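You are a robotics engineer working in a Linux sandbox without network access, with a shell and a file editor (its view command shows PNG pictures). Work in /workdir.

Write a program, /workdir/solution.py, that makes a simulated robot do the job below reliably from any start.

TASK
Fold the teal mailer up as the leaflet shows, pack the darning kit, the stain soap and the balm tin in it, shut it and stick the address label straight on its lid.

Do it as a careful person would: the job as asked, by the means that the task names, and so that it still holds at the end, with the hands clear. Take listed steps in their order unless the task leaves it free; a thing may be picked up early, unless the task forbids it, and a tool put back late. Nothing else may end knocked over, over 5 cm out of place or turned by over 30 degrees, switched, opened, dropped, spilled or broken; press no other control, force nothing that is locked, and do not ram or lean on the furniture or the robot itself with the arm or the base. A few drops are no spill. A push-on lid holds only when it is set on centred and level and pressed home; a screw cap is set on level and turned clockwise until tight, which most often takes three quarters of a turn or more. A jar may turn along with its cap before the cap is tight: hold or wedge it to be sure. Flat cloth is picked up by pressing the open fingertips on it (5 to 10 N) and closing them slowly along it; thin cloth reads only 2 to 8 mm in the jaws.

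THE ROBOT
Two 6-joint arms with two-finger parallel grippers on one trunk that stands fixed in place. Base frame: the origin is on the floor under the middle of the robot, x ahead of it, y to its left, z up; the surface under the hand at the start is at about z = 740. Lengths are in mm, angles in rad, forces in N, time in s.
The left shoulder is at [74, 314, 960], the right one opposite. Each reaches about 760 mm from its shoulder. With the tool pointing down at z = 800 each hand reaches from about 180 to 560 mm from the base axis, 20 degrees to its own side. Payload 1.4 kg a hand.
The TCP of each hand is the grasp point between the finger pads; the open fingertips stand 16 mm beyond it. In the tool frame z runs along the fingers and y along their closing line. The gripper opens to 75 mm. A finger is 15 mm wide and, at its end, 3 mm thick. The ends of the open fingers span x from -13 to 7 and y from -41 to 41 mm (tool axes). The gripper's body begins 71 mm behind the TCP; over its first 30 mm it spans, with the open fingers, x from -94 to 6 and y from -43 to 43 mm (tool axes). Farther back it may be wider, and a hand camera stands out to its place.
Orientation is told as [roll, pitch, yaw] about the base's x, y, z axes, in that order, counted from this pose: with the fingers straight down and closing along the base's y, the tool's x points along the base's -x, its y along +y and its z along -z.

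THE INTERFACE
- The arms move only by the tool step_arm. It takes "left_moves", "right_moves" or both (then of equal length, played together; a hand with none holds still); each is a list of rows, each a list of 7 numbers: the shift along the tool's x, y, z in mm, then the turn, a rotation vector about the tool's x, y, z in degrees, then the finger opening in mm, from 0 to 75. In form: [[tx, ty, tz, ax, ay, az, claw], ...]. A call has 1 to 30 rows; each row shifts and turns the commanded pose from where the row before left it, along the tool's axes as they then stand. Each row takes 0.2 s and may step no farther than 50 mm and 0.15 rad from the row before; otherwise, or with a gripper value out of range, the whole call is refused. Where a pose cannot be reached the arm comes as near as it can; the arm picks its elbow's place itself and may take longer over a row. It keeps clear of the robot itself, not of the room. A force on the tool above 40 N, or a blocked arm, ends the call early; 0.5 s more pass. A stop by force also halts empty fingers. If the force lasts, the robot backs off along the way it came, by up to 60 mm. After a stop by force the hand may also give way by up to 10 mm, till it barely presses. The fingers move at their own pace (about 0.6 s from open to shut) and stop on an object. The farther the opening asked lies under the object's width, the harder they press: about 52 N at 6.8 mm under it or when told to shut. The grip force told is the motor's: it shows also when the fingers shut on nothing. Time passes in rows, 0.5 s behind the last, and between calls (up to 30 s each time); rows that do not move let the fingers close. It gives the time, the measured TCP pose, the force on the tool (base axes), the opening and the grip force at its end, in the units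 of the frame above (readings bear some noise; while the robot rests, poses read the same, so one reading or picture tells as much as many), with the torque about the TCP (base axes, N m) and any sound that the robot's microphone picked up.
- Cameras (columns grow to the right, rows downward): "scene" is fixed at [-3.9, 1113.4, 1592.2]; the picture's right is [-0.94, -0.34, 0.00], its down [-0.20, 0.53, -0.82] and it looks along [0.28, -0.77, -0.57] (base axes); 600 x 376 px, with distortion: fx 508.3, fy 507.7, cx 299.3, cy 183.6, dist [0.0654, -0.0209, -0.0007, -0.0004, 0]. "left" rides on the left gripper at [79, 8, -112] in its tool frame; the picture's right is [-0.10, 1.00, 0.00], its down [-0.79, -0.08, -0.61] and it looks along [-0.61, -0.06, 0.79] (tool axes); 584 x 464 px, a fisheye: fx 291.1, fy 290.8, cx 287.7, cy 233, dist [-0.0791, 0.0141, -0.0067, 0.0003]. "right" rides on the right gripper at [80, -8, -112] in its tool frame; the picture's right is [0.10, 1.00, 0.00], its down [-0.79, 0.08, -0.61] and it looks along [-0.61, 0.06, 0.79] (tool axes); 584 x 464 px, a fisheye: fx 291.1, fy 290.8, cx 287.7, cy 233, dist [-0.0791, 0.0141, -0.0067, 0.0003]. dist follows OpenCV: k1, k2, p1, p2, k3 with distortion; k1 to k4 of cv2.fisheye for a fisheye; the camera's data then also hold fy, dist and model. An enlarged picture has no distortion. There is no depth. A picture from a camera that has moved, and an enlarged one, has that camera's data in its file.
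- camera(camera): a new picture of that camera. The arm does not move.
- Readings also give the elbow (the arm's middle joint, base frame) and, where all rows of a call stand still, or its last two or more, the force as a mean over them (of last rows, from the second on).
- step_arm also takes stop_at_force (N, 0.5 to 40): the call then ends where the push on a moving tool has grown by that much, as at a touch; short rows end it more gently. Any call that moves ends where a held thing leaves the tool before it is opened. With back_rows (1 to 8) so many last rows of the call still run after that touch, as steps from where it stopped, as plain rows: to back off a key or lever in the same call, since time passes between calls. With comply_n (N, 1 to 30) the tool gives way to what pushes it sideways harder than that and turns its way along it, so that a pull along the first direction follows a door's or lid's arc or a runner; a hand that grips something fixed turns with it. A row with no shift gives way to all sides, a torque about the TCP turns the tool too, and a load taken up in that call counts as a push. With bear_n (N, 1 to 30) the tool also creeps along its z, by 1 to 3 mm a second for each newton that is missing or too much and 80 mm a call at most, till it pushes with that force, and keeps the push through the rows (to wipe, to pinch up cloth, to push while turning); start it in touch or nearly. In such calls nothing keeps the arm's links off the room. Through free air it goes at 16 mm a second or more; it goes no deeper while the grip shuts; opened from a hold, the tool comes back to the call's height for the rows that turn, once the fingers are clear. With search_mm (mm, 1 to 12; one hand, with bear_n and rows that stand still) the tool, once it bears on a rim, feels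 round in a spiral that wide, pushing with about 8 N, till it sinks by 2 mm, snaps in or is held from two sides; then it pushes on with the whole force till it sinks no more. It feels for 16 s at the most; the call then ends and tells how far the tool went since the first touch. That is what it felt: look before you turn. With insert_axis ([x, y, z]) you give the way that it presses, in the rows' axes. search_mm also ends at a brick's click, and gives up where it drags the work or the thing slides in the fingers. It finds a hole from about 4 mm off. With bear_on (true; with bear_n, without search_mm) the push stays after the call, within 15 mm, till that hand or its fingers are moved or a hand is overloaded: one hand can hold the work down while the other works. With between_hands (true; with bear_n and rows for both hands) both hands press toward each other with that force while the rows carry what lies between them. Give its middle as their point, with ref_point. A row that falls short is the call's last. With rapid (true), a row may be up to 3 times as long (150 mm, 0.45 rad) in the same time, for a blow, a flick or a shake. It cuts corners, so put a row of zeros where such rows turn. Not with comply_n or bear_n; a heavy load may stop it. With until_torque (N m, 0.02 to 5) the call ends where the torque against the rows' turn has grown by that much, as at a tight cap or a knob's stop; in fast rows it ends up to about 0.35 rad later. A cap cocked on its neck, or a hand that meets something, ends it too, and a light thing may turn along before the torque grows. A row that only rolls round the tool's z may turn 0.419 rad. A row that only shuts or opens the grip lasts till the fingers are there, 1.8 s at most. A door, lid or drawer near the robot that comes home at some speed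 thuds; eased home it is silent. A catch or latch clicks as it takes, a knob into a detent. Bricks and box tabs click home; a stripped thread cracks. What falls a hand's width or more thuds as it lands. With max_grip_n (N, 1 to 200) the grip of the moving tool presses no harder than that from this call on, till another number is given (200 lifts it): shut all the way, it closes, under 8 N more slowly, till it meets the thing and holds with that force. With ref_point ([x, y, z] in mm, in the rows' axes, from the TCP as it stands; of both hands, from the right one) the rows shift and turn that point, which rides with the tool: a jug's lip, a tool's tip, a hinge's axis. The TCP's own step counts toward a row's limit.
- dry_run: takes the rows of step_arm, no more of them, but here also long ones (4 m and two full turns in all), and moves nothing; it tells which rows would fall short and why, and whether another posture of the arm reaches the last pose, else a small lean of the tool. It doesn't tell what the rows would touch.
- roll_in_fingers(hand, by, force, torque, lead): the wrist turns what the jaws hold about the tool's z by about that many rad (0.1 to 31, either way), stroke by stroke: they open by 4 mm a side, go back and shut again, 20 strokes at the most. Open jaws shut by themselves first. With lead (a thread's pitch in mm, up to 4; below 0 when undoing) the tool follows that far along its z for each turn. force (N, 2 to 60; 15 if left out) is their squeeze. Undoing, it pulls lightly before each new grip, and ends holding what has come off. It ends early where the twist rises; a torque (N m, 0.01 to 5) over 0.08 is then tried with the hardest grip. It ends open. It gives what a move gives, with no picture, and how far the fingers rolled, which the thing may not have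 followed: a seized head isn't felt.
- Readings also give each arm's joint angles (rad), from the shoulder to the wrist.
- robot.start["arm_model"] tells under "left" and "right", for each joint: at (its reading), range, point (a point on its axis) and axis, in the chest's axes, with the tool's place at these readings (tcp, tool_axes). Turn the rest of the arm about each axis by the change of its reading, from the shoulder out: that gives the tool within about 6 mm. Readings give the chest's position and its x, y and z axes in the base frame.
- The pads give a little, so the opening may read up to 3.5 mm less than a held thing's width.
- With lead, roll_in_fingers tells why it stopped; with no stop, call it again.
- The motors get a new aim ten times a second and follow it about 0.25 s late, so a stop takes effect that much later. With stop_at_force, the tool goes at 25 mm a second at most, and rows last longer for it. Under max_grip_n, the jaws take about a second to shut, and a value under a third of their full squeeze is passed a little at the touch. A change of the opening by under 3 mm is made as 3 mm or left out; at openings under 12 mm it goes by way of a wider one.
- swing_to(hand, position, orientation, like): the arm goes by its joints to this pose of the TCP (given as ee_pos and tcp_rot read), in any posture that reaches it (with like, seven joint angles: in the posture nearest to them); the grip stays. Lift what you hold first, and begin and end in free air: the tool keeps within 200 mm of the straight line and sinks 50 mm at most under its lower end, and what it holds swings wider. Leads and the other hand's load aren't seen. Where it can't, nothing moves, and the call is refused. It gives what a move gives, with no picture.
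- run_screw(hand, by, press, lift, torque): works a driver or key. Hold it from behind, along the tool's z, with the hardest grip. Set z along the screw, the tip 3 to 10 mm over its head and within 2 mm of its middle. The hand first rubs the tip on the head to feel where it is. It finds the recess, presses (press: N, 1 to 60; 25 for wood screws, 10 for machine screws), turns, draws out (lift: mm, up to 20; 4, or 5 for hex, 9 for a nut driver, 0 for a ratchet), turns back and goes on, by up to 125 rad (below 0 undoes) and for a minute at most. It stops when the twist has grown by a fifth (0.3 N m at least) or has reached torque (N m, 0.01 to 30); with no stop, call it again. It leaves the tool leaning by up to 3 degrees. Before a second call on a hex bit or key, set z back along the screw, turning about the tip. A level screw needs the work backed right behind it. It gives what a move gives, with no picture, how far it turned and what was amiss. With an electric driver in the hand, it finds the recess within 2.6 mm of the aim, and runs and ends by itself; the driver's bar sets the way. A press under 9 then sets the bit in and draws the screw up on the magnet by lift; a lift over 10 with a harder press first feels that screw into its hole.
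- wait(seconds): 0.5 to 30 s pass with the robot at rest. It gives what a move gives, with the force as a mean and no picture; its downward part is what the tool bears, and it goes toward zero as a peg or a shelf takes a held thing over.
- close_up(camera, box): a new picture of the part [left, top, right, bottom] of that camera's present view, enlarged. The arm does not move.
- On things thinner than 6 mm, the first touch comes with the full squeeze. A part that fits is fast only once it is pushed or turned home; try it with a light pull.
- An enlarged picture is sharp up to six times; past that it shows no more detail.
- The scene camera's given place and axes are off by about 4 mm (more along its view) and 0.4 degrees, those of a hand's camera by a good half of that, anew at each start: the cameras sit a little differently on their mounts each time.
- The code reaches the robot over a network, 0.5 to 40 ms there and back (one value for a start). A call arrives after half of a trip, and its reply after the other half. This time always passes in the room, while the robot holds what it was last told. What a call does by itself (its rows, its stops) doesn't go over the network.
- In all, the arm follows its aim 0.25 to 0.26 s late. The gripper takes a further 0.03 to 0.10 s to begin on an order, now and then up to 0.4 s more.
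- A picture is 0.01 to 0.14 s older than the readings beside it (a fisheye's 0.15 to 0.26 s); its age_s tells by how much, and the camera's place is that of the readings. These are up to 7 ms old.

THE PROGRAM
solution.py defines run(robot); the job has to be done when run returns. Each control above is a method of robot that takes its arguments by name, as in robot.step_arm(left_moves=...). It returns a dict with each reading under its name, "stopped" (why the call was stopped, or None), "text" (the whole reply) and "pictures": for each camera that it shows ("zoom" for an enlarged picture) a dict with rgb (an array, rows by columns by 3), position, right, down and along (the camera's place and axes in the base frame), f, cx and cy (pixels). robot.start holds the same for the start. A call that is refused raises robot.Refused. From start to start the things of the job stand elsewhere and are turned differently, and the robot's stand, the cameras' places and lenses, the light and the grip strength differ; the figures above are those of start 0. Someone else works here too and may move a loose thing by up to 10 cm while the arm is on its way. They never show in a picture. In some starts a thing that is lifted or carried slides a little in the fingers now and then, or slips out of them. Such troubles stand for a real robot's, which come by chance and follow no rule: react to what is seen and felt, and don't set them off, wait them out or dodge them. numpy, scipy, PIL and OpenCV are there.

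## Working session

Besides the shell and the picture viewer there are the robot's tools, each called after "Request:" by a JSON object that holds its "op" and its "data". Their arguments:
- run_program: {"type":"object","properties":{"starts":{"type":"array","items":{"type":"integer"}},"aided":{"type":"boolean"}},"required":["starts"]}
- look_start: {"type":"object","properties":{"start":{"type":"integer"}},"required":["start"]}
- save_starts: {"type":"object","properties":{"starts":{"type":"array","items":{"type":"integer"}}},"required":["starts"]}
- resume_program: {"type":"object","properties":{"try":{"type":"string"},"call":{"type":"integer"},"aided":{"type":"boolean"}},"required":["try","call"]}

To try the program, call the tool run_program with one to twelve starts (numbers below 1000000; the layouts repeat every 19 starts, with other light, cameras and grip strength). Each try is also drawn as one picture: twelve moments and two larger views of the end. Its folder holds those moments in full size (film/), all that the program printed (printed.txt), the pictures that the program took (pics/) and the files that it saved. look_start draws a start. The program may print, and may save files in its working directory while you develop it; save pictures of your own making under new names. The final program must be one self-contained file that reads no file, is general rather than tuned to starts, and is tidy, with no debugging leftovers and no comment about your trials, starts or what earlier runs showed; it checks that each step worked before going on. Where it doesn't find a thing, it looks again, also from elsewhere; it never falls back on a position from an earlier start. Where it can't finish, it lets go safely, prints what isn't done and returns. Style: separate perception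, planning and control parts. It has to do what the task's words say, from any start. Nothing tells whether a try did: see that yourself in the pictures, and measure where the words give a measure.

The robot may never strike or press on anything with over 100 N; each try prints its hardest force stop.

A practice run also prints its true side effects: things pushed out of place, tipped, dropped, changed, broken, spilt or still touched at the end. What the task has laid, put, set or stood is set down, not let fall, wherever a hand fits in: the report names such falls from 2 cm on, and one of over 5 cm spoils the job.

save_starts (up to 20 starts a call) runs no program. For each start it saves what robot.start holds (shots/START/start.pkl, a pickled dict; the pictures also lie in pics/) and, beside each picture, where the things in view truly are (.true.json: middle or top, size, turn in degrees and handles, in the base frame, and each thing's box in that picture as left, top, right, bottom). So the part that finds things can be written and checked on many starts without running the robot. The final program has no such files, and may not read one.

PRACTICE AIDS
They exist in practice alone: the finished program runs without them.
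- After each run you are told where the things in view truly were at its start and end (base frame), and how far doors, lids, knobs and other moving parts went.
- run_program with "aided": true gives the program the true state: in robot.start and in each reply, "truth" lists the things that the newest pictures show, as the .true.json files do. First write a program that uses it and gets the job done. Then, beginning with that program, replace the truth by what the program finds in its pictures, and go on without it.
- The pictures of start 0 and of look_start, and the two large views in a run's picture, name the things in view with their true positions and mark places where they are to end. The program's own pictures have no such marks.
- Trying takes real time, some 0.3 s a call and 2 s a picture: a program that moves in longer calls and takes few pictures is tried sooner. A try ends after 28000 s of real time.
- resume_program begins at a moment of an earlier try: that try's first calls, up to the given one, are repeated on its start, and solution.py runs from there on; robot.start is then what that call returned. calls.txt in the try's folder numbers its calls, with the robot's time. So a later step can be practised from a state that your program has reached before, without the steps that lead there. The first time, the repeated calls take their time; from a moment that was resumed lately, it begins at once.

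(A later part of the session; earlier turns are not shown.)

```bash
cd /workdir && cat src/mailer.py && cat hooks.py && cat dev.py && cat logs.sh && cat exp/sl.py
```

```text
import numpy as np
from geom import *

CARD = 3.0


def both_halves(half):
    return half + [(x, -y) for x, y in half[::-1]]


def cut_pattern():
    """The blank's panels: name -> (parent, point on the crease, its axis, outline).

    The mailer's frame lies under the middle of its base, x toward the lid and y to the left.
    """
    ear = [(65.5, 100), (66, 155), (70, 159), (113, 159), (127, 133), (129, 100)]
    wing = [(134, 92), (138, 107), (150, 123), (170, 139.5), (186, 149.5), (227, 150), (248, 92)]
    panels = {
        'base': (None, (0, 0), EY, both_halves([(-64, 103), (64, 103)])),
        'front': ('base', (-64, 0), EY, both_halves([(-121, 0.1), (-124, 7), (-131, 10), (-131, 100), (-64, 100)])),
        'back': ('base', (64, 0), -EY, both_halves([(64, 100), (132.5, 100)])),
        'lid': ('back', (132.5, 0), -EY, both_halves([(132.5, 92), (255, 92)])),
        'tuck': ('lid', (255, 0), -EY, both_halves([(255, 87), (296, 87), (310, 81), (316, 67)])),
    }
    for side, s in SIDE.items():
        for name, parent, y, outline in (
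                ('front ear', 'front', 100, [(-x, y) for x, y in ear]),
                ('back ear', 'back', 100, ear),
                ('wing', 'lid', 92, wing),
                ('outer', 'base', 103, [(-64, 103), (-64, 171), (64, 171), (64, 103)]),
                ('top', side + ' outer', 171, [(-62, 171), (-62, 178), (62, 178), (62, 171)]),
                ('inner', side + ' top', 178, [(-60, 178), (-58, 242.6), (58, 242.6), (60, 178)])):
            panels[f'{side} {name}'] = (parent, (0, s * y), s * EX, [(x, s * y) for x, y in outline])
    return {name: (parent, vec(*point, CARD / 2), axis, np.array([(*p, CARD / 2) for p in outline], float))
            for name, (parent, point, axis, outline) in panels.items()}


PANELS = cut_pattern()


def panel_pose(name, folds):
    """Where the folds (degrees, by panel) take a panel of the flat blank."""
    parent, point, axis, _ = PANELS[name]
    if parent is None:
        return np.eye(4)
    return panel_pose(parent, folds) @ hinge(point, axis, folds.get(name, 0.0))


class Mailer:
    """The mailer's pose and the angles of its folds."""

    def __init__(self, T, folds=None):
        self.T, self.folds = T, {name: 0.0 for name in PANELS} | (folds or {})

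    def changed(self, T=None, folds=None):
        return Mailer(self.T if T is None else T, self.folds | (folds or {}))

    def poses(self):
        poses = {None: self.T}
        for name, (parent, point, axis, _) in PANELS.items():
            poses[name] = poses[parent] @ hinge(point, axis, self.folds[name])
        return np.array([poses[name] for name in PANELS])

    def blocks(self):
        """Each panel as a thin block: (pose of its middle, half sizes)."""
        blocks = []
        for T, (_, _, _, outline) in zip(self.poses(), PANELS.values()):
            low, high = outline.min(0), outline.max(0)
            blocks.append((T @ pose((low + high) / 2), (high - low + (0, 0, CARD)) / 2))
        return blocks
LAST = 18
_cal = Eyes.calibrate
def _calibrate(s, sightings, blank):
    T, size = _cal(s, sightings, blank); U = SPY.thing('teal mailer')
    say('calib', len(sightings), 'worst', np.sort(size)[-3:], 'gauge', _err(T, U))
    if U is not None: SPY.G = T @ inv(U)
    return T, size
Eyes.calibrate = _calibrate
def _dump(v): return dict(name=v.name, rgb=v.rgb, pose=v.pose, clear=v.clear > .5, f=v.f, centre=v.centre, dist=v.dist, fisheye=v.fisheye)
_acc = Worker.accept; NFIT = [0]
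def _accept(s, fit, spread):
    U = SPY.thing('teal mailer'); f = SPY.folds(); NFIT[0] += 1
    say('  fit%d c%d v%d sup %.2f n%d' % (NFIT[0], SPY.calls, len(fit.views), fit.support, fit.hits.sum()), 'err', _err(fit.mailer.T, U),
        ' '.join('%s%.0f~%.0f/%s' % (_abbr(k), fit.mailer.folds[k], d, '%.0f' % f[k] if k in f else '?') for k, d in zip(fit.loose, fit.doubt[6:])), _where()[8:44])
    return _acc(s, fit, spread)
Worker.accept = _accept
_fm = fit_mailer; NFM = [0]
def fit_mailer(views, guess, spread, loose):
    fit = _fm(views, guess, spread, loose)
    if SPY.job.room.feeder is not None:
        NFM[0] += 1; pickle.dump(dict(views=[_dump(v) for v in views], guess=(guess.T, guess.folds), spread=spread, loose=loose, fit=(fit.mailer.T, fit.mailer.folds), truth=(SPY.thing('teal mailer'), SPY.folds())), open('look%03d.pkl' % SPY.calls, 'wb'))
        if fit.support < .8 or fit.doubt[[0, 1, 5]].max() > 1: say('   weak c%d v%d sup %.2f' % (SPY.calls, len(views), fit.support), fit.doubt[[0, 1, 5]])
    return fit
_li = Packer.look_at_item
def _look_at_item(s, name, view=None):
    d = _li(s, name, view); say('  item', name, 'moved %.0f' % d, 'err', _err(s.room.items[name], SPY.thing(name), 180)); return d
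Packer.look_at_item = _look_at_item
_pi = Worker.pinch
def _pinch(s, hand, a, b):
    r = _pi(s, hand, a, b); say('  pinch', hand, s.mover[hand].width, r); return r
Worker.pinch = _pinch
def after(job, spy, i):
    r = job.room
    if i == 0: say('far %.0f' % (r.far - apply(r.mailer.T, (316, 0, 0))[0]), 'label', _err(r.label, spy.thing('address label')), *['| ' + _err(T, spy.thing(n), 180) for n, T in r.items.items()])
    if i == 1: say('  places', *['%s %.0f,%.0f,%.0f' % (k, *T[:2, 3], heading(T)) for k, T in job.places.items()])
def failed(job, spy):
    job.eyes.close_up(apply(job.room.mailer.T, (0, 0, 60)), 260)
    for h in SIDE: job.eyes.take(h)
VERBOSE = open('/workdir/verbose.txt').read().split() if os.path.exists('/workdir/verbose.txt') else []
_mv = Mover.move
def _move(s, paths, *a, **k):
    try: _mv(s, paths, *a, **k)
    finally:
        names = [f.name for f in traceback.extract_stack()]
        if any(v in names for v in VERBOSE):
            U = SPY.thing('teal mailer'); U = inv(SPY.job.room.mailer.T if U is None else U); line = [f.lineno for f in traceback.extract_stack() if f.name in VERBOSE][-1]
            say('    @%d c%d' % (line, SPY.calls), *['%s tip%s lag%s a%.0f w%.1f' % (h[0], np.round(apply(U @ s[h].pose, (0, 0, 16))), np.round(apply(U @ s[h].pose, (0, 0, 16)) - apply(U @ s[h].aim, (0, 0, 16))), gap(s[h].pose, s[h].aim)[1], s[h].width) for h in paths], SPY.brief()[5:])
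Mover.move = _move
if os.path.exists('/tmp/x.py'): exec(open('/tmp/x.py').read())
if SPY.job.places:
    for _k, _s in STAGES.items(): SPY.job.places.setdefault(_k, lying(*_s.nominal))


# DEVELOPMENT HARNESS
import os, sys, pickle, time as _time, traceback, builtins
np.set_printoptions(precision=1, suppress=True, linewidth=220)
_log = open('log.txt', 'w')
def say(*a): builtins.print(*a, file=_log, flush=True)
SHORT = {'front wall': 'front', 'back wall': 'back', 'tuck flap': 'tuck'}
def _short(n):
    n = n[12:]; n = SHORT.get(n, n)
    return n.replace(' lid wing', ' wing').replace(' wall top', ' top').replace(' wall', '')
def _abbr(n): return {'front': 'F', 'back': 'B', 'lid': 'L', 'tuck': 'T'}.get(n) or ''.join(w[0] for w in n.split())
def _fs(f): return ' '.join('%s%.0f' % (_abbr(k), v) for k, v in f.items() if abs(v) > 1.5)
def _key(r): return '%.1f_%.0f_%.0f' % (r['time_s'], sum(r['left_ee_pos']), sum(r['right_ee_pos']))
class Spy:
    def __init__(s, robot):
        s.robot, s.start, s.truth, s.all, s.calls, s.key, s.kcall, s.G = robot, dict(robot.start), [], {}, 0, None, 0, np.eye(4)
        s.Refused = getattr(robot, 'Refused', Exception); s.note(robot.start); s.now = robot.start['time_s']
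    def note(s, r):
        if r.get('truth'):
            s.truth = r['truth']; s.all.update({t['name']: t for t in r['truth']})
        s.now = r.get('time_s', 0) or getattr(s, 'now', 0)
    def __getattr__(s, name):
        def call(**k):
            r = getattr(s.robot, name)(**k); s.calls += 1; s.note(r)
            if name == 'step_arm':
                s.key, s.kcall, s.last = _key(r), s.calls, r
                bad = [l for l in r['text'].split('\n') if 'out of reach' in l]
                if r['stopped'] or bad: say('   STOP call', s.calls, (r['stopped'] or '')[:150], [b[:200] for b in bad], _where())
                for l in r['text'].split('\n'):
                    if l.startswith('heard'): say('   ', l, _where())
            return r
        return call
    def thing(s, name):
        t = s.all.get(name)
        return t and s.G @ pose((*t['centre'][:2], t['centre'][2] - t['size'][2] / 2), rot(EZ, t['yaw'] + (90 if name in ('teal mailer', 'address label') else 0)))
    def folds(s): return {_short(t['name']): t['now'] for t in s.truth if 'now' in t and t['name'].startswith('teal')}
    def brief(s):
        T = s.thing('teal mailer'); f = s.folds()
        return '' if T is None else 'TRUE %.0f,%.0f,%.0f t%g %s' % (T[0, 3], T[1, 3], heading(T), s.all['teal mailer']['tilt'], _fs({k: f[k] for k in PANELS if k in f}))
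def _where(): return '<'.join('%s:%d' % (f.name, f.lineno) for f in traceback.extract_stack()[::-1] if f.name not in ('_where', 'call', 'send', 'play', 'move', 'go', 'swing', 'run', '<module>', 'wrapped', 'attempt'))[:70]
def _err(T, U, period=360): return 'none' if T is None or U is None else '%s %.0f' % ((inv(U) @ T)[:3, 3], wrap(heading(T) - heading(U), period))
def _save(job, spy, index):
    state = dict(index=index, G=spy.G, all=spy.all, calls=spy.kcall, start={k: v for k, v in spy.first.items() if k != 'truth'},
                 arms={h: {k: v for k, v in vars(a).items() if k != 'chain'} for h, a in job.mover.arms.items()},
                 eyes=(job.eyes.mount, job.eyes.scene_error, job.eyes.table), mailer=(job.room.mailer.T, job.room.mailer.folds),
                 room={k: v for k, v in vars(job.room).items() if k != 'mailer'},
                 job={k: v for k, v in vars(job).items() if k not in ('mover', 'eyes', 'room')})
    os.makedirs('/tmp/states', exist_ok=True); pickle.dump(state, open('/tmp/states/' + spy.key, 'wb')); pickle.dump(state, open('state%02d.pkl' % index, 'wb'))
def _load(spy):
    want = np.array(_key(spy.start).split('_'), float)
    near = [f for f in os.listdir('/tmp/states') if (np.abs(np.array(f.split('_'), float) - want) <= (.25, 1, 1)).all()]
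    return pickle.load(open(max(('/tmp/states/' + f for f in near), key=os.path.getmtime), 'rb'))
def restore(spy, s):
    spy.start, spy.G, spy.all, spy.calls = s['start'], s['G'], s['all'] | spy.all, s['calls']; job = Job(spy)
    for h, v in s['arms'].items(): vars(job.mover[h]).update(v)
    job.eyes.mount, job.eyes.scene_error, job.eyes.table = s['eyes']
    vars(job.room).update(s['room']); job.room.mailer = Mailer(*s['mailer']); vars(job).update(s['job'])
    return job
def run(robot):
    global SPY
    SPY = spy = Spy(robot); first = 0
    if robot.start['time_s'] > 0:
        s = _load(spy); job = restore(spy, s); first = s['index']; job.mover.take(robot.start); spy.key, spy.kcall = _key(robot.start), spy.calls
    else: job = Job(spy)
    spy.first, spy.job = spy.start, job; t0 = _time.process_time()
    exec(open('/workdir/hooks.py').read(), globals())
    try:
        for i, step in list(enumerate(job.steps()))[first:LAST + 1]:
            name = getattr(step, '__name__', None) or step.func.__name__ + str(step.args)
            if i: _save(job, spy, i)
            say('== %d %s call %d t=%.0f' % (i, name, spy.kcall, spy.now), spy.brief())
            step(); after(job, spy, i)
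        if spy.key: _save(job, spy, i + 1)
        say('== END call %d t=%.0f cpu %.0f' % (spy.kcall, spy.now, _time.process_time() - t0), spy.brief())
    except Exception as e:
        say('FAIL', repr(e), [(f.name, f.lineno) for f in traceback.extract_tb(e.__traceback__)][1:], 'call', spy.calls, spy.brief())
        failed(job, spy)
#!/bin/bash
# logs.sh N [grep pattern]: logs of the newest N runs
cd /workdir; for d in $(ls -d runs/*/ | sort -V | tail -${1:-1}); do echo "#### $d"; grep -E "${2:-.}" $d/log.txt | cut -c1-${3:-250}; done
from sk import *
from mailer import panel_pose
BOX={'front':88,'back':89,**{f'{h} {n}':90 for h in HANDS for n in ('outer','top','inner','front ear','back ear')}}
def l_seat(x,h,M,X=-20):
    for i in range(6):
        x.go(h,[Way(opening=20,push=(0,0,0)),M@dgrip(h,X,28,22)],rest=1,max_grip_n=10)
        x.go(h,Way(opening=0),rest=9); g=x.reply[h+'_grasp_force']; heard=sounds(x)
        if not heard: x.go(h,Way(M@dgrip(h,X,18,22),push=(0,0,-15)),rest=2,speed=30); heard=sounds(x)
        print('seat',g,x[h].width,heard,[ang(x,h[0]+n) for n in 'oti'])
        if heard: break
    x.go(h,[Way(x[h].pose,push=(0,0,0)),Way(opening=30)],rest=1,max_grip_n=200)
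def tuckgrip(h,phi,t,lam,Y=50,w=10,cam=1,yaw=0):
    """left-side pose; the tuck lies between the fingers, the tips at its crease; lam = forward lean of the hand"""
    c=apply(panel_pose('tuck',{'back':90,'lid':phi,'tuck':t}),(257,Y,1.5))
    return mirror(h,tipat(np.eye(4),c,rot(EY,-lam)@rot(EX,-yaw)@tool_axes((0,0,-1),(0,cam,0))))
def wingtip(h,a,w,pitch=35,yaw=0,cam=1,z=125,rho=42,off=3,phi=0):
    p=apply(hinge((64,0,70),EY,-phi),(64-rho*sind(a)+off*cosd(a),92+rho*cosd(a)+off*sind(a),z))
    R=rot(EY,-phi)@rot(EZ,yaw)@tool_axes((0,-cosd(pitch),-sind(pitch)),(0,0,cam))
    return mirror(h,tipat(np.eye(4),p,R,(0,-np.sign(R[0,1])*w/2,16)))
def l_tuck(x,h,hold=8):
    M=x.M(); x.fold(**{k.replace(' ','_'):v for k,v in BOX.items()})
    def g(p,t,lam,w=10,out=0): return Way(M@tuckgrip(h,p,t,lam,35,w,1,25)@pose((0,0,-out)),w)
    x.go(h,[Way(M@dgrip(h,-20,150,22),40)]); to(x,**{h:g(0,0,10,40,70).T})
    x.go(h,[g(0,0,10,40),g(0,0,8,14)],rest=1); x.say('tuck in',h,M); x.fold()
    for P in ([g(-3,20,28)],[g(-6,50,54)],[g(-10,75,75),g(-12,95,93)]):
        x.go(h,P,rest=2); x.say('tuck',h,M)
    look(x,(0,0,120),220)
    x.go(h,[g(-5,70,68),g(0,50,52,30),g(0,50,52,30,80)],rest=2); x.say('tuck free',h,M); mark(x,'tuck broken')
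    def a(t,w,lam=10,r=42,off=3):
        p=apply(panel_pose('tuck',{'back':90,'tuck':t}),(255+r,35,-off)); R=rot(EY,-lam)@rot(EX,-20)@tool_axes((0,0,-1),(0,1,0))
        return Way(M@mirror(h,tipat(np.eye(4),p,R,(0,-np.sign(R[0,1])*w/2,16))),w)
    x.go(h,[a(45,60,30,85,10),a(40,60,15,50,30)],rest=1)
    for P in ([a(55,60),a(90,65,5)],[a(115,62,5),a(140,42,3)],[a(160,22,0),a(178,0,0)]):
        x.go(h,P,rest=2,speed=70); x.say('tuck over',h,M)
    look(x,(0,0,120),220); x.take(x.robot.wait(seconds=hold))
    x.go(h,[a(140,42,3),a(110,62,5),a(85,65,5),a(85,65,5,42,40)],rest=3); look(x,(0,0,120),220); mark(x,'tuck done')
def l_wing(x,h,hold=8,pitch=40):
    M=x.M(); x.fold(tuck=90,**{k.replace(' ','_'):v for k,v in BOX.items()})
    def a(t,w,**k): return Way(M@wingtip(h,t,w,pitch,5,1,**k),w)
    to(x,**{h:a(0,10,rho=85,off=15).T}); x.go(h,a(0,10,off=15),rest=1); x.fold()
    for P in ([a(15,10)],[a(35,30)],[a(60,60),a(100,62)],[a(140,42)],[a(160,22),a(178,0)]):
        x.go(h,P,rest=2,speed=70); x.say('wing',h,M)
    look(x,(0,0,120),220); x.take(x.robot.wait(seconds=hold))
    x.go(h,[a(140,42),a(110,62),a(85,65),a(85,65,off=70)],rest=3); look(x,(0,0,120),220); mark(x,'wing done')
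def tucktip(h,t,w,lam=10,r=42,off=3,Y=35,yaw=20,phi=0):
    p=apply(panel_pose('tuck',{'back':90,'lid':phi,'tuck':t}),(255+r,Y,-off)); R=rot(EY,-lam)@rot(EX,-yaw)@tool_axes((0,0,-1),(0,1,0))
< truncated lines 249-269 >
...(T,(132.5+r,92+d,1.5)),R))
def corner(h,phi,w,op,pitch=35,yaw=0,lag=0,r=85,rho=42,off=3):
    """one finger on the wing's outer face, the other behind the lid; camera away from the hinge"""
    L=panel_pose('lid',{'back':90,'lid':phi}); p=apply(panel_pose('left wing',{'back':90,'lid':phi,'left wing':w}),(132.5+r,92+rho,1.5-off))
    R=rot(EY,lag)@L[:3,:3]@rot(EX,yaw)@tool_axes((-sind(pitch),-cosd(pitch),0),(1,0,0))
    return mirror(h,tipat(np.eye(4),p,R,(0,np.sign(R[:,1]@L[:3,2])*op/2,16)))
FB={k.replace(' ','_'):v for k,v in BOX.items()}
def both(x,f,**k): return x.move(**{h:f(h) for h in HANDS},**k)
def l_wings(x,hold=4):
    M=x.M(); x.fold(tuck=47,**FB)
    def g(h,w,l=0,op=10,out=0): return Way(M@wingtwist(h,w,l,np.interp(w,[0,70],[30,17]),72)@pose((0,0,-out)),op)
    to(x,**{h:g(h,0,out=80).T for h in HANDS}); both(x,lambda h:[g(h,0,0,45,80),g(h,0,0,45)],rest=1); x.fold()
    for P in ([(0,0),(20,6)],[(55,6)],[(90,7)]):
        both(x,lambda h:[g(h,*p) for p in P],rest=2); x.say('twist','left',M)
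    look(x,(0,0,120),220); x.take(x.robot.wait(seconds=hold))
    both(x,lambda h:[g(h,50),g(h,48,0,30),g(h,48,0,30,80)],rest=2); look(x,(0,0,120),220); mark(x,'wings')
def cway(M,h,phi,w,op,f=0,down=0,off=3,out=0,rho=42):
    s=np.clip(phi/55,0,1); T=M@corner(h,phi,w,op,24+21*s,0-10*s,3+6*s,93,rho,off)@pose((0,0,-out))
    n=mirror(h,panel_pose('left wing',{'back':90,'lid':phi,'left wing':w}))[:3,2]
    return Way(T,op,M[:3,:3]@vec(0,n[1]*f,-down))
def l_corners(x):
    M=x.M(); x.fold(tuck=47,left_wing=48,right_wing=48,**FB)
    to(x,**{h:cway(M,h,3,45,50,off=15,out=45).T for h in HANDS}); both(x,lambda h:[cway(M,h,3,45,50,off=15,out=45),cway(M,h,3,48,60,off=8)],rest=1); x.fold()
    for P in ([(3,65,62,2),(3,90,62,5)],[(3,110,58,7),(3,130,42,7)],[(15,130,38,7,3),(30,130,38,7,3)],[(50,130,38,7,2)]):
        both(x,lambda h:[cway(M,h,*p) for p in P],rest=2,speed=70,turn=20); x.say('corner','left',M); x.say('      ','right',M)
    look(x,(0,0,80),220); mark(x,'lid down')
def tway(M,phi,t,f=0,d=36,off=3,Y=-25):
    T=panel_pose('tuck',{'back':90,'lid':phi,'tuck':t})
    R=rot(EY,-np.interp(phi+t,[100,160],[10,30]))@rot(EX,25)@tool_axes((0,0,-1),(0,-1,0))
    return Way(tipat(M,apply(T,(255+d,Y,1.5-off)),R),0,M[:3,:3]@T[:3,2]*f)
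def lway(M,phi,f=0,off=2,r=105,Y=-25):
    T=panel_pose('lid',{'back':90,'lid':phi})
    return Way(tipat(M,apply(T,(132.5+r,Y,1.5-off)),rot(EY,-10)@rot(EX,25)@tool_axes((0,0,-1),(0,-1,0))),0,(0,0,-f))
def l_shut(x):
    M=x.M(); h='right'
    x.go(h,[cway(M,h,50,100,60,2),cway(M,h,50,90,60,0,out=70)],rest=2); x.say('R off','left',M)
    to(x,right=shifted(tway(M,50,47).T,(0,-30,60))); x.go(h,[tway(M,50,47,off=30),tway(M,50,47,off=6)],rest=1)
    for P in ([(50,60,2),(50,80,4)],[(50,112,7)]):
        x.go(h,[tway(M,*p) for p in P],rest=2,speed=70); x.say('tuck',h,M)
    look(x,(0,0,80),220)
    x.move(left=cway(M,'left',68,125,40,7,2),right=tway(M,68,112,7),rest=2,turn=15); x.say('lower',h,M); look(x,(0,0,80),220)
    x.go(h,[tway(M,68,100,2),tway(M,68,90,0,20,15),tway(M,68,90,0,-20,15),lway(M,68,0,20),lway(M,68,3)],rest=1); x.say('on lid',h,M)
    x.go('left',[cway(M,'left',68,100,60,2),cway(M,'left',64,90,60,0,out=70)],rest=1); x.say('L off',h,M)
    for p in ((80,5),(90,8),(90,16)):
        x.go(h,lway(M,*p),rest=2,speed=50); x.say('press',h,M); print(sounds(x))
    x.go(h,[lway(M,90),lway(M,90,0,60)],rest=3); look(x,(0,0,60),200); x.take(x.robot.wait(seconds=10)); mark(x,'shut')
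def l_corners(x):
    M=x.M(); x.fold(tuck=47,left_wing=48,right_wing=48,**FB)
    to(x,**{h:cway(M,h,3,45,50,off=15,out=45).T for h in HANDS}); x.say('swung','left',M)
    both(x,lambda h:[cway(M,h,3,45,50,off=15,out=45),cway(M,h,3,48,50,off=12)],rest=2); x.fold(); x.say('near','left',M); x.say('    ','right',M); look(x,(0,0,80),220)
    for P in ([(3,50,50,0,0,4)],[(3,58,52,1,0,3,40)],[(3,70,56,2,0,3,38)],[(3,90,58,4,0,3,38)]):
        both(x,lambda h:[cway(M,h,*p) for p in P],rest=2,speed=40,turn=20); x.say('corner','left',M); x.say('      ','right',M)
    look(x,(0,0,80),220)
def m_twist(x,h,M,hold=4):
    def g(w,l=0,op=10,out=0): return Way(M@wingtwist(h,w,l,np.interp(w,[0,70],[30,17]),66)@pose((0,0,-out)),op)
    to(x,**{h:g(0,out=80).T}); x.go(h,[g(0,0,45,80),g(0,0,45)],rest=1); f=x.folds; x.fold()
    x.go(h,[g(0,0),g(20,6),g(55,6),g(90,7)],rest=2); x.say('twist',h,M)
    x.take(x.robot.wait(seconds=hold))
    x.go(h,[g(50),g(48,0,30),g(48,0,30,80)],rest=2); x.folds={**f,h+' wing':48}; look(x,(0,0,120),220); mark(x,'twisted')
def m_corner(x,h,M,end):
    o=other(h); A=x[o].aim; base=x[o].push
    to(x,**{h:cway(M,h,3,45,50,off=15,out=45).T}); x.go(h,[cway(M,h,3,45,50,off=15,out=45),cway(M,h,3,48,50,off=10)],rest=1); x.fold()
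    for P in ([(3,65,58,2,0),(3,90,60,5,2)],[(3,110,56,7,3),(3,130,42,7,3)]):
        W=[cway(M,h,*p,rho=40) for p in P]
        x.move(**{h:W,o:[Way(push=base-w.push*(1,1,0)) for w in W]},rest=2,speed=60); x.say('corner',h,M); x.say('holder',o,M)
    if end>130:
        x.move(**{h:[cway(M,h,3,155,22,4,3,rho=36),cway(M,h,3,178,0,0,3,rho=34)],o:[Way(),Way(push=base)]},rest=3,speed=60); x.say('sandwich',h,M)
    look(x,(0,0,120),220); mark(x,'cornered')
def sand(M,h,phi,down=3,op=0,out=0): return cway(M,h,phi,178,op,0,down,rho=34,out=out)
def mway(f,h,M,*a,**k):
    w=f(np.eye(4),*a,**k); S=np.diag([1.,-side(h),1,1]); return Way(M@S@w.T@S,w.opening,M[:3,:3]@(S[:3,:3]@np.array(w.push,float)))
def m_shut(x,M):
    h,o='left','right'
    def Y(f): return M[:3,:3]@vec(0,f,0)
    def hold(phi,f=0): w=sand(M,o,phi,5); w.push=w.push+Y(f); return w
    for P in ((15,30),(50,)):
        x.move(left=[cway(M,h,p,125,42,7,2,rho=40) for p in P],right=[hold(p,4) for p in P],rest=2,turn=20); x.say('lower',h,M); x.say('     ',o,M)
    look(x,(0,0,80),220); mark(x,'lid down')
    x.move(left=[cway(M,h,50,100,60,2),cway(M,h,50,90,60,0,out=70)],right=[hold(50,1),hold(50)],rest=2); x.say('L off',o,M)
    def t(*a,**k): return mway(tway,h,M,*a,**k)
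    def l(*a,**k): return mway(lway,h,M,*a,**k)
    to(x,left=shifted(t(50,47).T,(0,30,60))); x.go(h,[t(50,47,off=30),t(50,47,off=6)],rest=1)
    for P in ([(50,60,2),(50,80,4)],[(50,112,7)]):
        W=[t(*p) for p in P]; x.move(left=W,right=[Way(push=hold(50).push-w.push*(1,1,0)*.7) for w in W],rest=2,speed=70); x.say('tuck',h,M)
    look(x,(0,0,80),220)
    x.move(left=t(68,112,7),right=Way(hold(68).T),rest=2,turn=15); x.say('lower',h,M); look(x,(0,0,80),220); mark(x,'tuck in')
    x.move(left=t(68,100,2),right=hold(68)); x.go(h,[t(68,90,0,20,15),t(68,90,0,-20,15),l(68,0,20),l(68,3)],rest=1); x.say('on lid',h,M)
    x.go(o,[sand(M,o,68,0,20),sand(M,o,64,0,24,90)],rest=1); x.say('R off',h,M)
    for p in ((80,5),(90,8),(90,16)):
        x.go(h,l(*p),rest=2,speed=50); x.say('press',h,M); print(sounds(x))
    x.go(h,[l(90),l(90,0,60)],rest=3); look(x,(0,0,60),200); x.take(x.robot.wait(seconds=10)); mark(x,'shut')
def m_corner(x,h,M):
    o=other(h); base=x[o].push
    to(x,**{h:cway(M,h,3,45,50,off=15,out=45).T}); x.go(h,[cway(M,h,3,45,50,off=15,out=45),cway(M,h,3,48,50,off=10)],rest=1); x.fold()
    W=[cway(M,h,*p,rho=40) for p in ((3,65,58,1.5),(3,90,60,3),(3,110,56,4),(3,130,42,4))]
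    x.move(**{h:W,o:[Way(push=base-w.push*(1,1,0)*.7) for w in W]},rest=2,speed=60); x.say('corner',h,M); x.say('holder',o,M)
    x.move(**{h:[cway(M,h,3,155,22,2,rho=36),cway(M,h,3,178,0,rho=34)],o:[Way(),Way(push=base)]},rest=3,speed=60); x.say('sandwich',h,M)
def cway(M,h,phi,w,op,f=0,down=0,off=3,out=0,rho=42):
    s=np.clip(phi/55,0,1); T=M@corner(h,phi,w,op,24+21*s,0-10*s,3,84,rho,off)@pose((0,0,-out))
    n=mirror(h,panel_pose('left wing',{'back':90,'lid':phi,'left wing':w}))[:3,2]
    return Way(T,op,M[:3,:3]@vec(0,n[1]*f,-down))
def m_lid(x,M,G):
    def s(h,M,phi,n,down):
        w=sand(M,h,phi,down); w.push=w.push+M[:3,:3]@vec(-cosd(phi),0,-sind(phi))*n; return w
    both(x,lambda h:[s(h,M,3,0,3)]+[s(h,G,p,1.8,4*cosd(p)) for p in (15,30,50,68)],rest=2,turn=20); x.say('low','left',G); x.say('   ','right',G); look(x,(0,0,80),220)
    x.take(x.robot.wait(seconds=10))
    both(x,lambda h:[s(h,G,p,0,0) for p in (50,30)],rest=2,turn=20); x.say('up','left',G); look(x,(0,0,80),220); M=x.M(); phi=30 if FAKE else ang(x,'L'); phi=30 if np.isnan(phi) else phi
    both(x,lambda h:[cway(M,h,phi,*p,rho=r) for *p,r in ((155,24,0,36),(130,46,0,40),(100,62,0,40),(80,62,0,40))]+[cway(M,h,phi,80,62,out=60)],rest=2,speed=70); look(x,(0,0,80),220); mark(x,'released')
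def n_shut(x):
    M=x.M(); h,o='left','right'; phi=32 if FAKE else ang(x,'L'); phi=32 if np.isnan(phi) else phi
    x.fold(lid=phi,tuck=42,left_wing=97,right_wing=97,**FB)
    def t(*a,**k): return mway(tway,h,M,*a,**{'Y':-5,'d':42,**k})
    def stop(X,z,f=0): return Way(tipat(M,(X,-5,z),rot(EY,10)@rot(EX,38)@tool_axes((0,0,-1),(0,-1,0))),0,M[:3,:3]@vec(-f,0,0))
    to(x,left=shifted(t(phi,42).T,(0,30,50)),right=shifted(stop(85,120).T,(0,-60,0)))
    x.move(left=[t(phi,42,off=30),t(phi,42,off=8)],right=[stop(85,110),stop(80,52)]); x.go(o,stop(69,52),rest=1,speed=40); x.fold()
    for P in ([(38,50,1),(44,65,1.5),(48,85,2.5)],[(52,112,4)],[(62,113,4),(70,112,4)]):
        W=[t(*p) for p in P]; x.move(left=W,right=[Way(push=-w.push*(1,1,0)*.8) for w in W],rest=2,speed=50); x.say('tuck',h,M); look(x,(0,0,80),200)
    x.move(left=t(70,104,1),right=Way(push=(0,0,0)),rest=2); x.say('eased',h,M)
    x.go(h,[t(70,90,0,d=35,off=15),shifted(t(70,90,0,d=35,off=15).T,(-20,80,40))],rest=2); x.say('off',h,M); mark(x,'tuck in')
    def l(*a,**k): return lway(M,*a,Y=-5,r=95,**k)
    x.go(o,[stop(80,52),stop(80,130),l(66,0,25),l(70,2)])
    for p in ((80,4),(90,8),(90,16)):
        x.go(o,l(*p),rest=2,speed=50); x.say('press',o,M); print(sounds(x))
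    x.take(x.robot.wait(seconds=10))
    x.go(o,[l(90),l(90,0,60)],rest=3); look(x,(0,0,60),200); x.take(x.robot.wait(seconds=10)); mark(x,'shut')
def o_tuck(x,h,hold=10,end=178):
    M=x.M(); o=other(h); base=x[o].push
    def a(t,w,f=0,lam=10,r=42,off=3):
        n=panel_pose('tuck',{'back':90,'tuck':t})[:3,2]
        return Way(M@tucktip(h,t,w,lam,r,off,30,33),w,M[:3,:3]@n*f)
    x.fold(tuck=47,**FB)
    x.go(h,[a(48,40,0,48,95,25),a(45,50,0,38,50,15)],rest=1); x.fold()
    for P in ([a(55,58,2,30),a(70,64,3,20),a(90,65,4)],[a(115,62,4),a(140,42,4)],[a(160,22,2,5),a(178,0,0,0)]):
        x.go(h,P,rest=2,speed=60); x.say('tuck over',h,M)
    look(x,(0,0,120),220); x.take(x.robot.wait(seconds=hold))
    x.go(h,[a(140,42),a(110,62),a(85,65,0,15),a(85,65,0,25,42,35)],rest=3); look(x,(0,0,120),220); mark(x,'tuck done')
def o_press(x,o='right'):
    M=x.M(); phi=20 if FAKE else ang(x,'L'); phi=20 if np.isnan(phi) else phi
    x.fold(lid=phi,tuck=100,left_wing=103,right_wing=103,**FB)
    def l(*a,**k): return lway(M,*a,Y=-5,r=95,**k)
    x.go(o,shifted(x[o].aim,(0,-40,90))); to(x,right=shifted(l(phi,0,30).T,(0,-20,90))); x.go(o,[l(phi,0,30),l(phi,0,10)],rest=1); x.fold()
    for p in ((35,2),(55,3),(66,3),(80,4),(90,8),(90,16)):
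        x.go(o,l(*p),rest=2,speed=50); look(x,(0,0,60),200); x.say('press',o,M); print(sounds(x))
    x.take(x.robot.wait(seconds=5))
    x.go(o,[l(90),l(90,0,70)],rest=3); look(x,(0,0,60),200); x.take(x.robot.wait(seconds=10)); mark(x,'shut')
def o_release(x,h,M,phi=3):
    x.go(h,[cway(M,h,phi,*p,rho=r) for *p,r in ((155,24,0,36),(130,46,0,40),(100,62,0,40),(80,62,0,40))]+[cway(M,h,phi,80,62,out=60)],rest=2,speed=70)
def o_tuck(x,h,hold=10):
    M=x.M(); o=other(h); base=x[o].push
    def a(t,w,f=0,lam=10,r=42,off=3):
        n=panel_pose('tuck',{'back':90,'tuck':t})[:3,2]
        return Way(M@tucktip(h,t,w,lam,r,off,30,33),w,M[:3,:3]@n*f)
    x.fold(tuck=42,left_wing=103,right_wing=172,**FB)
    x.go(h,shifted(x[h].aim,(0,0,70))); to(x,**{h:a(48,40,0,38,105,25).T}); x.go(h,[a(48,40,0,38,95,25),a(45,50,0,30,50,15)],rest=1); x.fold()
    for P in ([a(55,62,2,25),a(70,72,3,15),a(90,75,4,5)],[a(115,75,5,0),a(140,66,5,0)],[a(160,35,3,0),a(178,0,0,0)]):
        x.move(**{h:P,o:[Way(push=base-w.push*(1,1,0)*.7) for w in P]},rest=2,speed=60); x.say('tuck over',h,M)
    look(x,(0,0,120),220); x.take(x.robot.wait(seconds=hold))
    x.go(h,[a(140,42),a(110,62),a(85,65,0,15),a(85,65,0,25,42,35)],rest=3); look(x,(0,0,120),220); mark(x,'tuck done')
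def o_lower(x,h):
    M=x.M()
    def s(phi,n,down):
        w=sand(M,h,phi,down); w.push=w.push+M[:3,:3]@vec(-cosd(phi),0,-sind(phi))*n; return w
    x.go(h,[s(3,0,7)]+[s(p,2,7) for p in (15,30,45)],rest=2,turn=20); x.say('low',h,M); look(x,(0,0,80),220)
    x.go(h,s(28,0,2),rest=2,turn=20); x.say('up',h,M); look(x,(0,0,80),220); M=x.M(); phi=30 if FAKE else ang(x,'L'); phi=30 if np.isnan(phi) else phi
    o_release(x,h,M,phi); look(x,(0,0,80),220); mark(x,'released')
def knee(M,h,phi,t,w,lam,f=0,down=0,s=40,off=3,Y=25,yaw=22,up=0):
    T=panel_pose('tuck',{'back':90,'lid':phi,'tuck':t}); R=rot(EY,-lam)@rot(EX,-yaw)@tool_axes((0,0,-1),(0,1,0))
    P=mirror(h,tipat(np.eye(4),apply(T,(255+s,Y,1.5-off))+vec(0,0,up),R,(0,-np.sign(R[0,1])*w/2,16)))
    return Way(M@P,w,M[:3,:3]@(T[:3,2]*f+vec(0,0,-down)))
def p_close(x):
    h,o='left','right'; M=x.M(); x.go(h,shifted(x[h].aim,(-30,20,30)))
    def s(phi,n,down):
        w=sand(M,o,phi,down); w.push=w.push+M[:3,:3]@vec(-cosd(phi),0,-sind(phi))*n; return w
    x.go(o,[s(3,0,7)]+[s(p,2,7) for p in (15,30,46)],rest=2,turn=20); look(x,(0,0,80),220); x.say('low',o,M); M2=x.M()
    p=44; x.fold(lid=p,tuck=42,left_wing=103,right_wing=172,**FB)
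    def k(*a,**kw): return knee(M2,h,*a,**kw)
    to(x,left=k(p,42,70,0,up=50).T); x.go(h,[k(p,42,70,0,up=40),k(p,42,70,0,up=8)],rest=1); x.fold(); base=x[o].push
    for P in ([k(p,55,70,0,2),k(p,75,72,3,3.5)],[k(p,95,66,6,5),k(p,110,58,10,5.5)]):
        x.move(left=P,right=[Way(push=base-w.push*(.8,.8,.8)) for w in P],rest=2,speed=50); x.say('tuck',h,M2); x.say('    ',o,M2)
    x.move(left=k(p,114,42,12,0,6),right=Way(push=(0,0,-2)),rest=3,speed=50); x.say('knee',h,M2); print(x.reply['left_grasp_force']); look(x,(0,0,80),220); mark(x,'knee')
    o_release(x,o,x.M(),p); look(x,(0,0,80),220); mark(x,'released'); x.say('    ',h,M2)
    for q in (56,63,70):
        x.go(h,k(q,114,42,q-33,0,8),rest=2,speed=40); look(x,(0,0,60),200); x.say('lower',h,M2)
    mark(x,'in')
    def l(phi,w,f,off=3,r=85,lam=30):
        T=panel_pose('lid',{'back':90,'lid':phi}); R=rot(EY,-lam)@rot(EX,-22)@tool_axes((0,0,-1),(0,1,0))
        return Way(tipat(M2,apply(T,(132.5+r,25,1.5-off)),R,(0,np.sign(R[0,1])*w/2,16)),w,(0,0,-f))
    x.go(h,[l(70,65,3),l(70,65,0,30)],rest=2); look(x,(0,0,60),200); x.say('open',h,M2); print(sounds(x))
    x.go(h,[l(70,65,0,60,lam=10),l(70,0,0,30,lam=10),l(70,0,2,lam=10)])
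    for q,f in ((80,4),(90,8),(90,16)):
        x.go(h,l(q,0,f,lam=10),rest=2,speed=50); print(sounds(x)); look(x,(0,0,60),200); x.say('press',h,M2)
    x.go(h,[l(90,0,0,lam=10),l(90,0,0,70,lam=10),shifted(l(90,0,0,70,lam=10).T,(0,150,30))],rest=3); x.take(x.robot.wait(seconds=10)); look(x,(0,0,60),200); mark(x,'shut')
```

```bash
cd /workdir && cat runs/094_start9/log.txt | cut -c1-260; ls runs/094_start9 runs/094_start9/film; echo; cat runs/078*/printed.txt | cut -c1-260 | tail -50
```

```text
== 18 shut_lid call 304 t=697 TRUE 395,20,-0 t0 B90 T46 lw103 lt84 rfe90 rw172 ro90 rt89 ri90
    @2246 c306 r tip[  6. -73. 123.] lag[-3. -4. -2.] a2 w4.9 396,31,-3 t0 F90 B91 L42 T46 lw103 rfe90 rw172 ro90 rt89 ri90
  fit1 c308 v1 sup 0.95 n215 err [-2.   0.3 -0. ] 0 L43~1/42 T44~2/46 14<inspect:1754<shut_lid:2248<_run_c
    @2251 c310 l tip[-29.  27. 168.] lag[-3.  2. -5.] a2 w69.7 397,31,-2 t0 F90 L42 T46 lw103 lt84 rfe90 rw172 ro90 rt89 ri90
    @2253 c311 l tip[-10.  28. 127.] lag[ 4.  4. -2.] a1 w58.4 r tip[  1. -73. 122.] lag[-5. -3. -3.] a2 w5.0 397,32,-2 t0 L44 T115 lw103 lt84 li95 rfe90 rw172 ro90 rt89 ri90
   STOP call 312 stopped in row 5 (left hand): the held thing left the tool; the commanded pose is now the measured one [] _move:42<shut_lid:2254<_run_code:88<_run_module_as_main:203
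    @2254 c313 l tip[-23.  29. 131.] lag[1. 0. 5.] a0 w38.0 r tip[  2. -71. 124.] lag[ 3. -4.  0.] a1 w4.6 401,28,-0 t1 F90 L45 T113 lw103 lt84 rfe90 rw172 ro90 rt89 ri90
    @2255 c314 r tip[ -29. -145.  155.] lag[-2.  1. -3.] a1 w61.7 402,34,-2 t0 F90 L52 T105 lw103 lo90 lt84 li95 rfe90 rw103 rt89
   STOP call 315 stopped in row 5 (left hand): the held thing left the tool; the commanded pose is now the measured one [] _move:42<follow:1699<shut_lid:2256<_run_code:88<_run_module_as_main:20
    @2256 c316 l tip[-59.  32.  69.] lag[-16.  11. -15.] a5 w37.7 402,35,-2 t0 F91 B91 L86 T64 lw102 lo90 lt84 li95 rw103 rt89
    @2257 c317 l tip[-55.  28. 105.] lag[-4.  3. -6.] a1 w64.6 413,30,-2 t0 F91 L66 T70 lw102 lo90 lt84 li95 rfe90 rw103 rt89
    @2258 c318 l tip[-48.  25. 102.] lag[-1. -0.  0.] a0 w0.0 426,28,-4 t0 F91 B91 L75 T63 lw102 lo90 lt84 li96 rw103 rt89
    @2260 c319 l tip[-52.  26.  84.] lag[-1.  1. -4.] a0 w0.0 426,28,-4 t0 F91 B91 L84 T63 lw102 lo90 lt84 li96 rw103 rt89
    @2260 c320 l tip[-52.  27.  77.] lag[1. 2. 4.] a1 w0.0 426,28,-4 t0 F91 B91 L87 T48 lw102 lo90 lt84 li96 rw103 rt89
    @2260 c321 l tip[-53.  28.  76.] lag[-0.  3.  3.] a1 w0.0 426,28,-4 t0 F91 B91 L87 T39 lw102 lo90 lt84 li96 rw103 rt89
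    @2261 c322 l tip[-53.  27. 136.] lag[-0.  2. -4.] a0 w0.0 426,28,-4 t0 F91 L58 T50 lw102 lo90 lt84 li96 rfe90 rw103 rt89
   weak c325 v1 sup 0.71 [0.4 0.5 0.3]
  fit2 c327 v2 sup 0.88 n466 err [-0.4 -0.1  0.3] -0 L55~0/54 14<inspect:1754<shut_lid:2264<_run_c
FAIL Trouble('the lid does not stay shut') [('shut_lid', 2266)] call 327 TRUE 426,28,-4 t0 F91 B91 L54 T51 lw102 lo90 lt84 li96 rw103 rt89
runs/094_start9:
calls.txt
film
film.png
log.txt
look308.pkl
look325.pkl
look327.pkl
pics
printed.txt
solution.py
state18.pkl

runs/094_start9/film:
00_493s.png
01_521s.png
02_521s.png
03_548s.png
04_579s.png
05_610s.png
06_610s.png
07_644s.png
08_678s.png
09_715s.png
10_715s.png
11_741s.png
```

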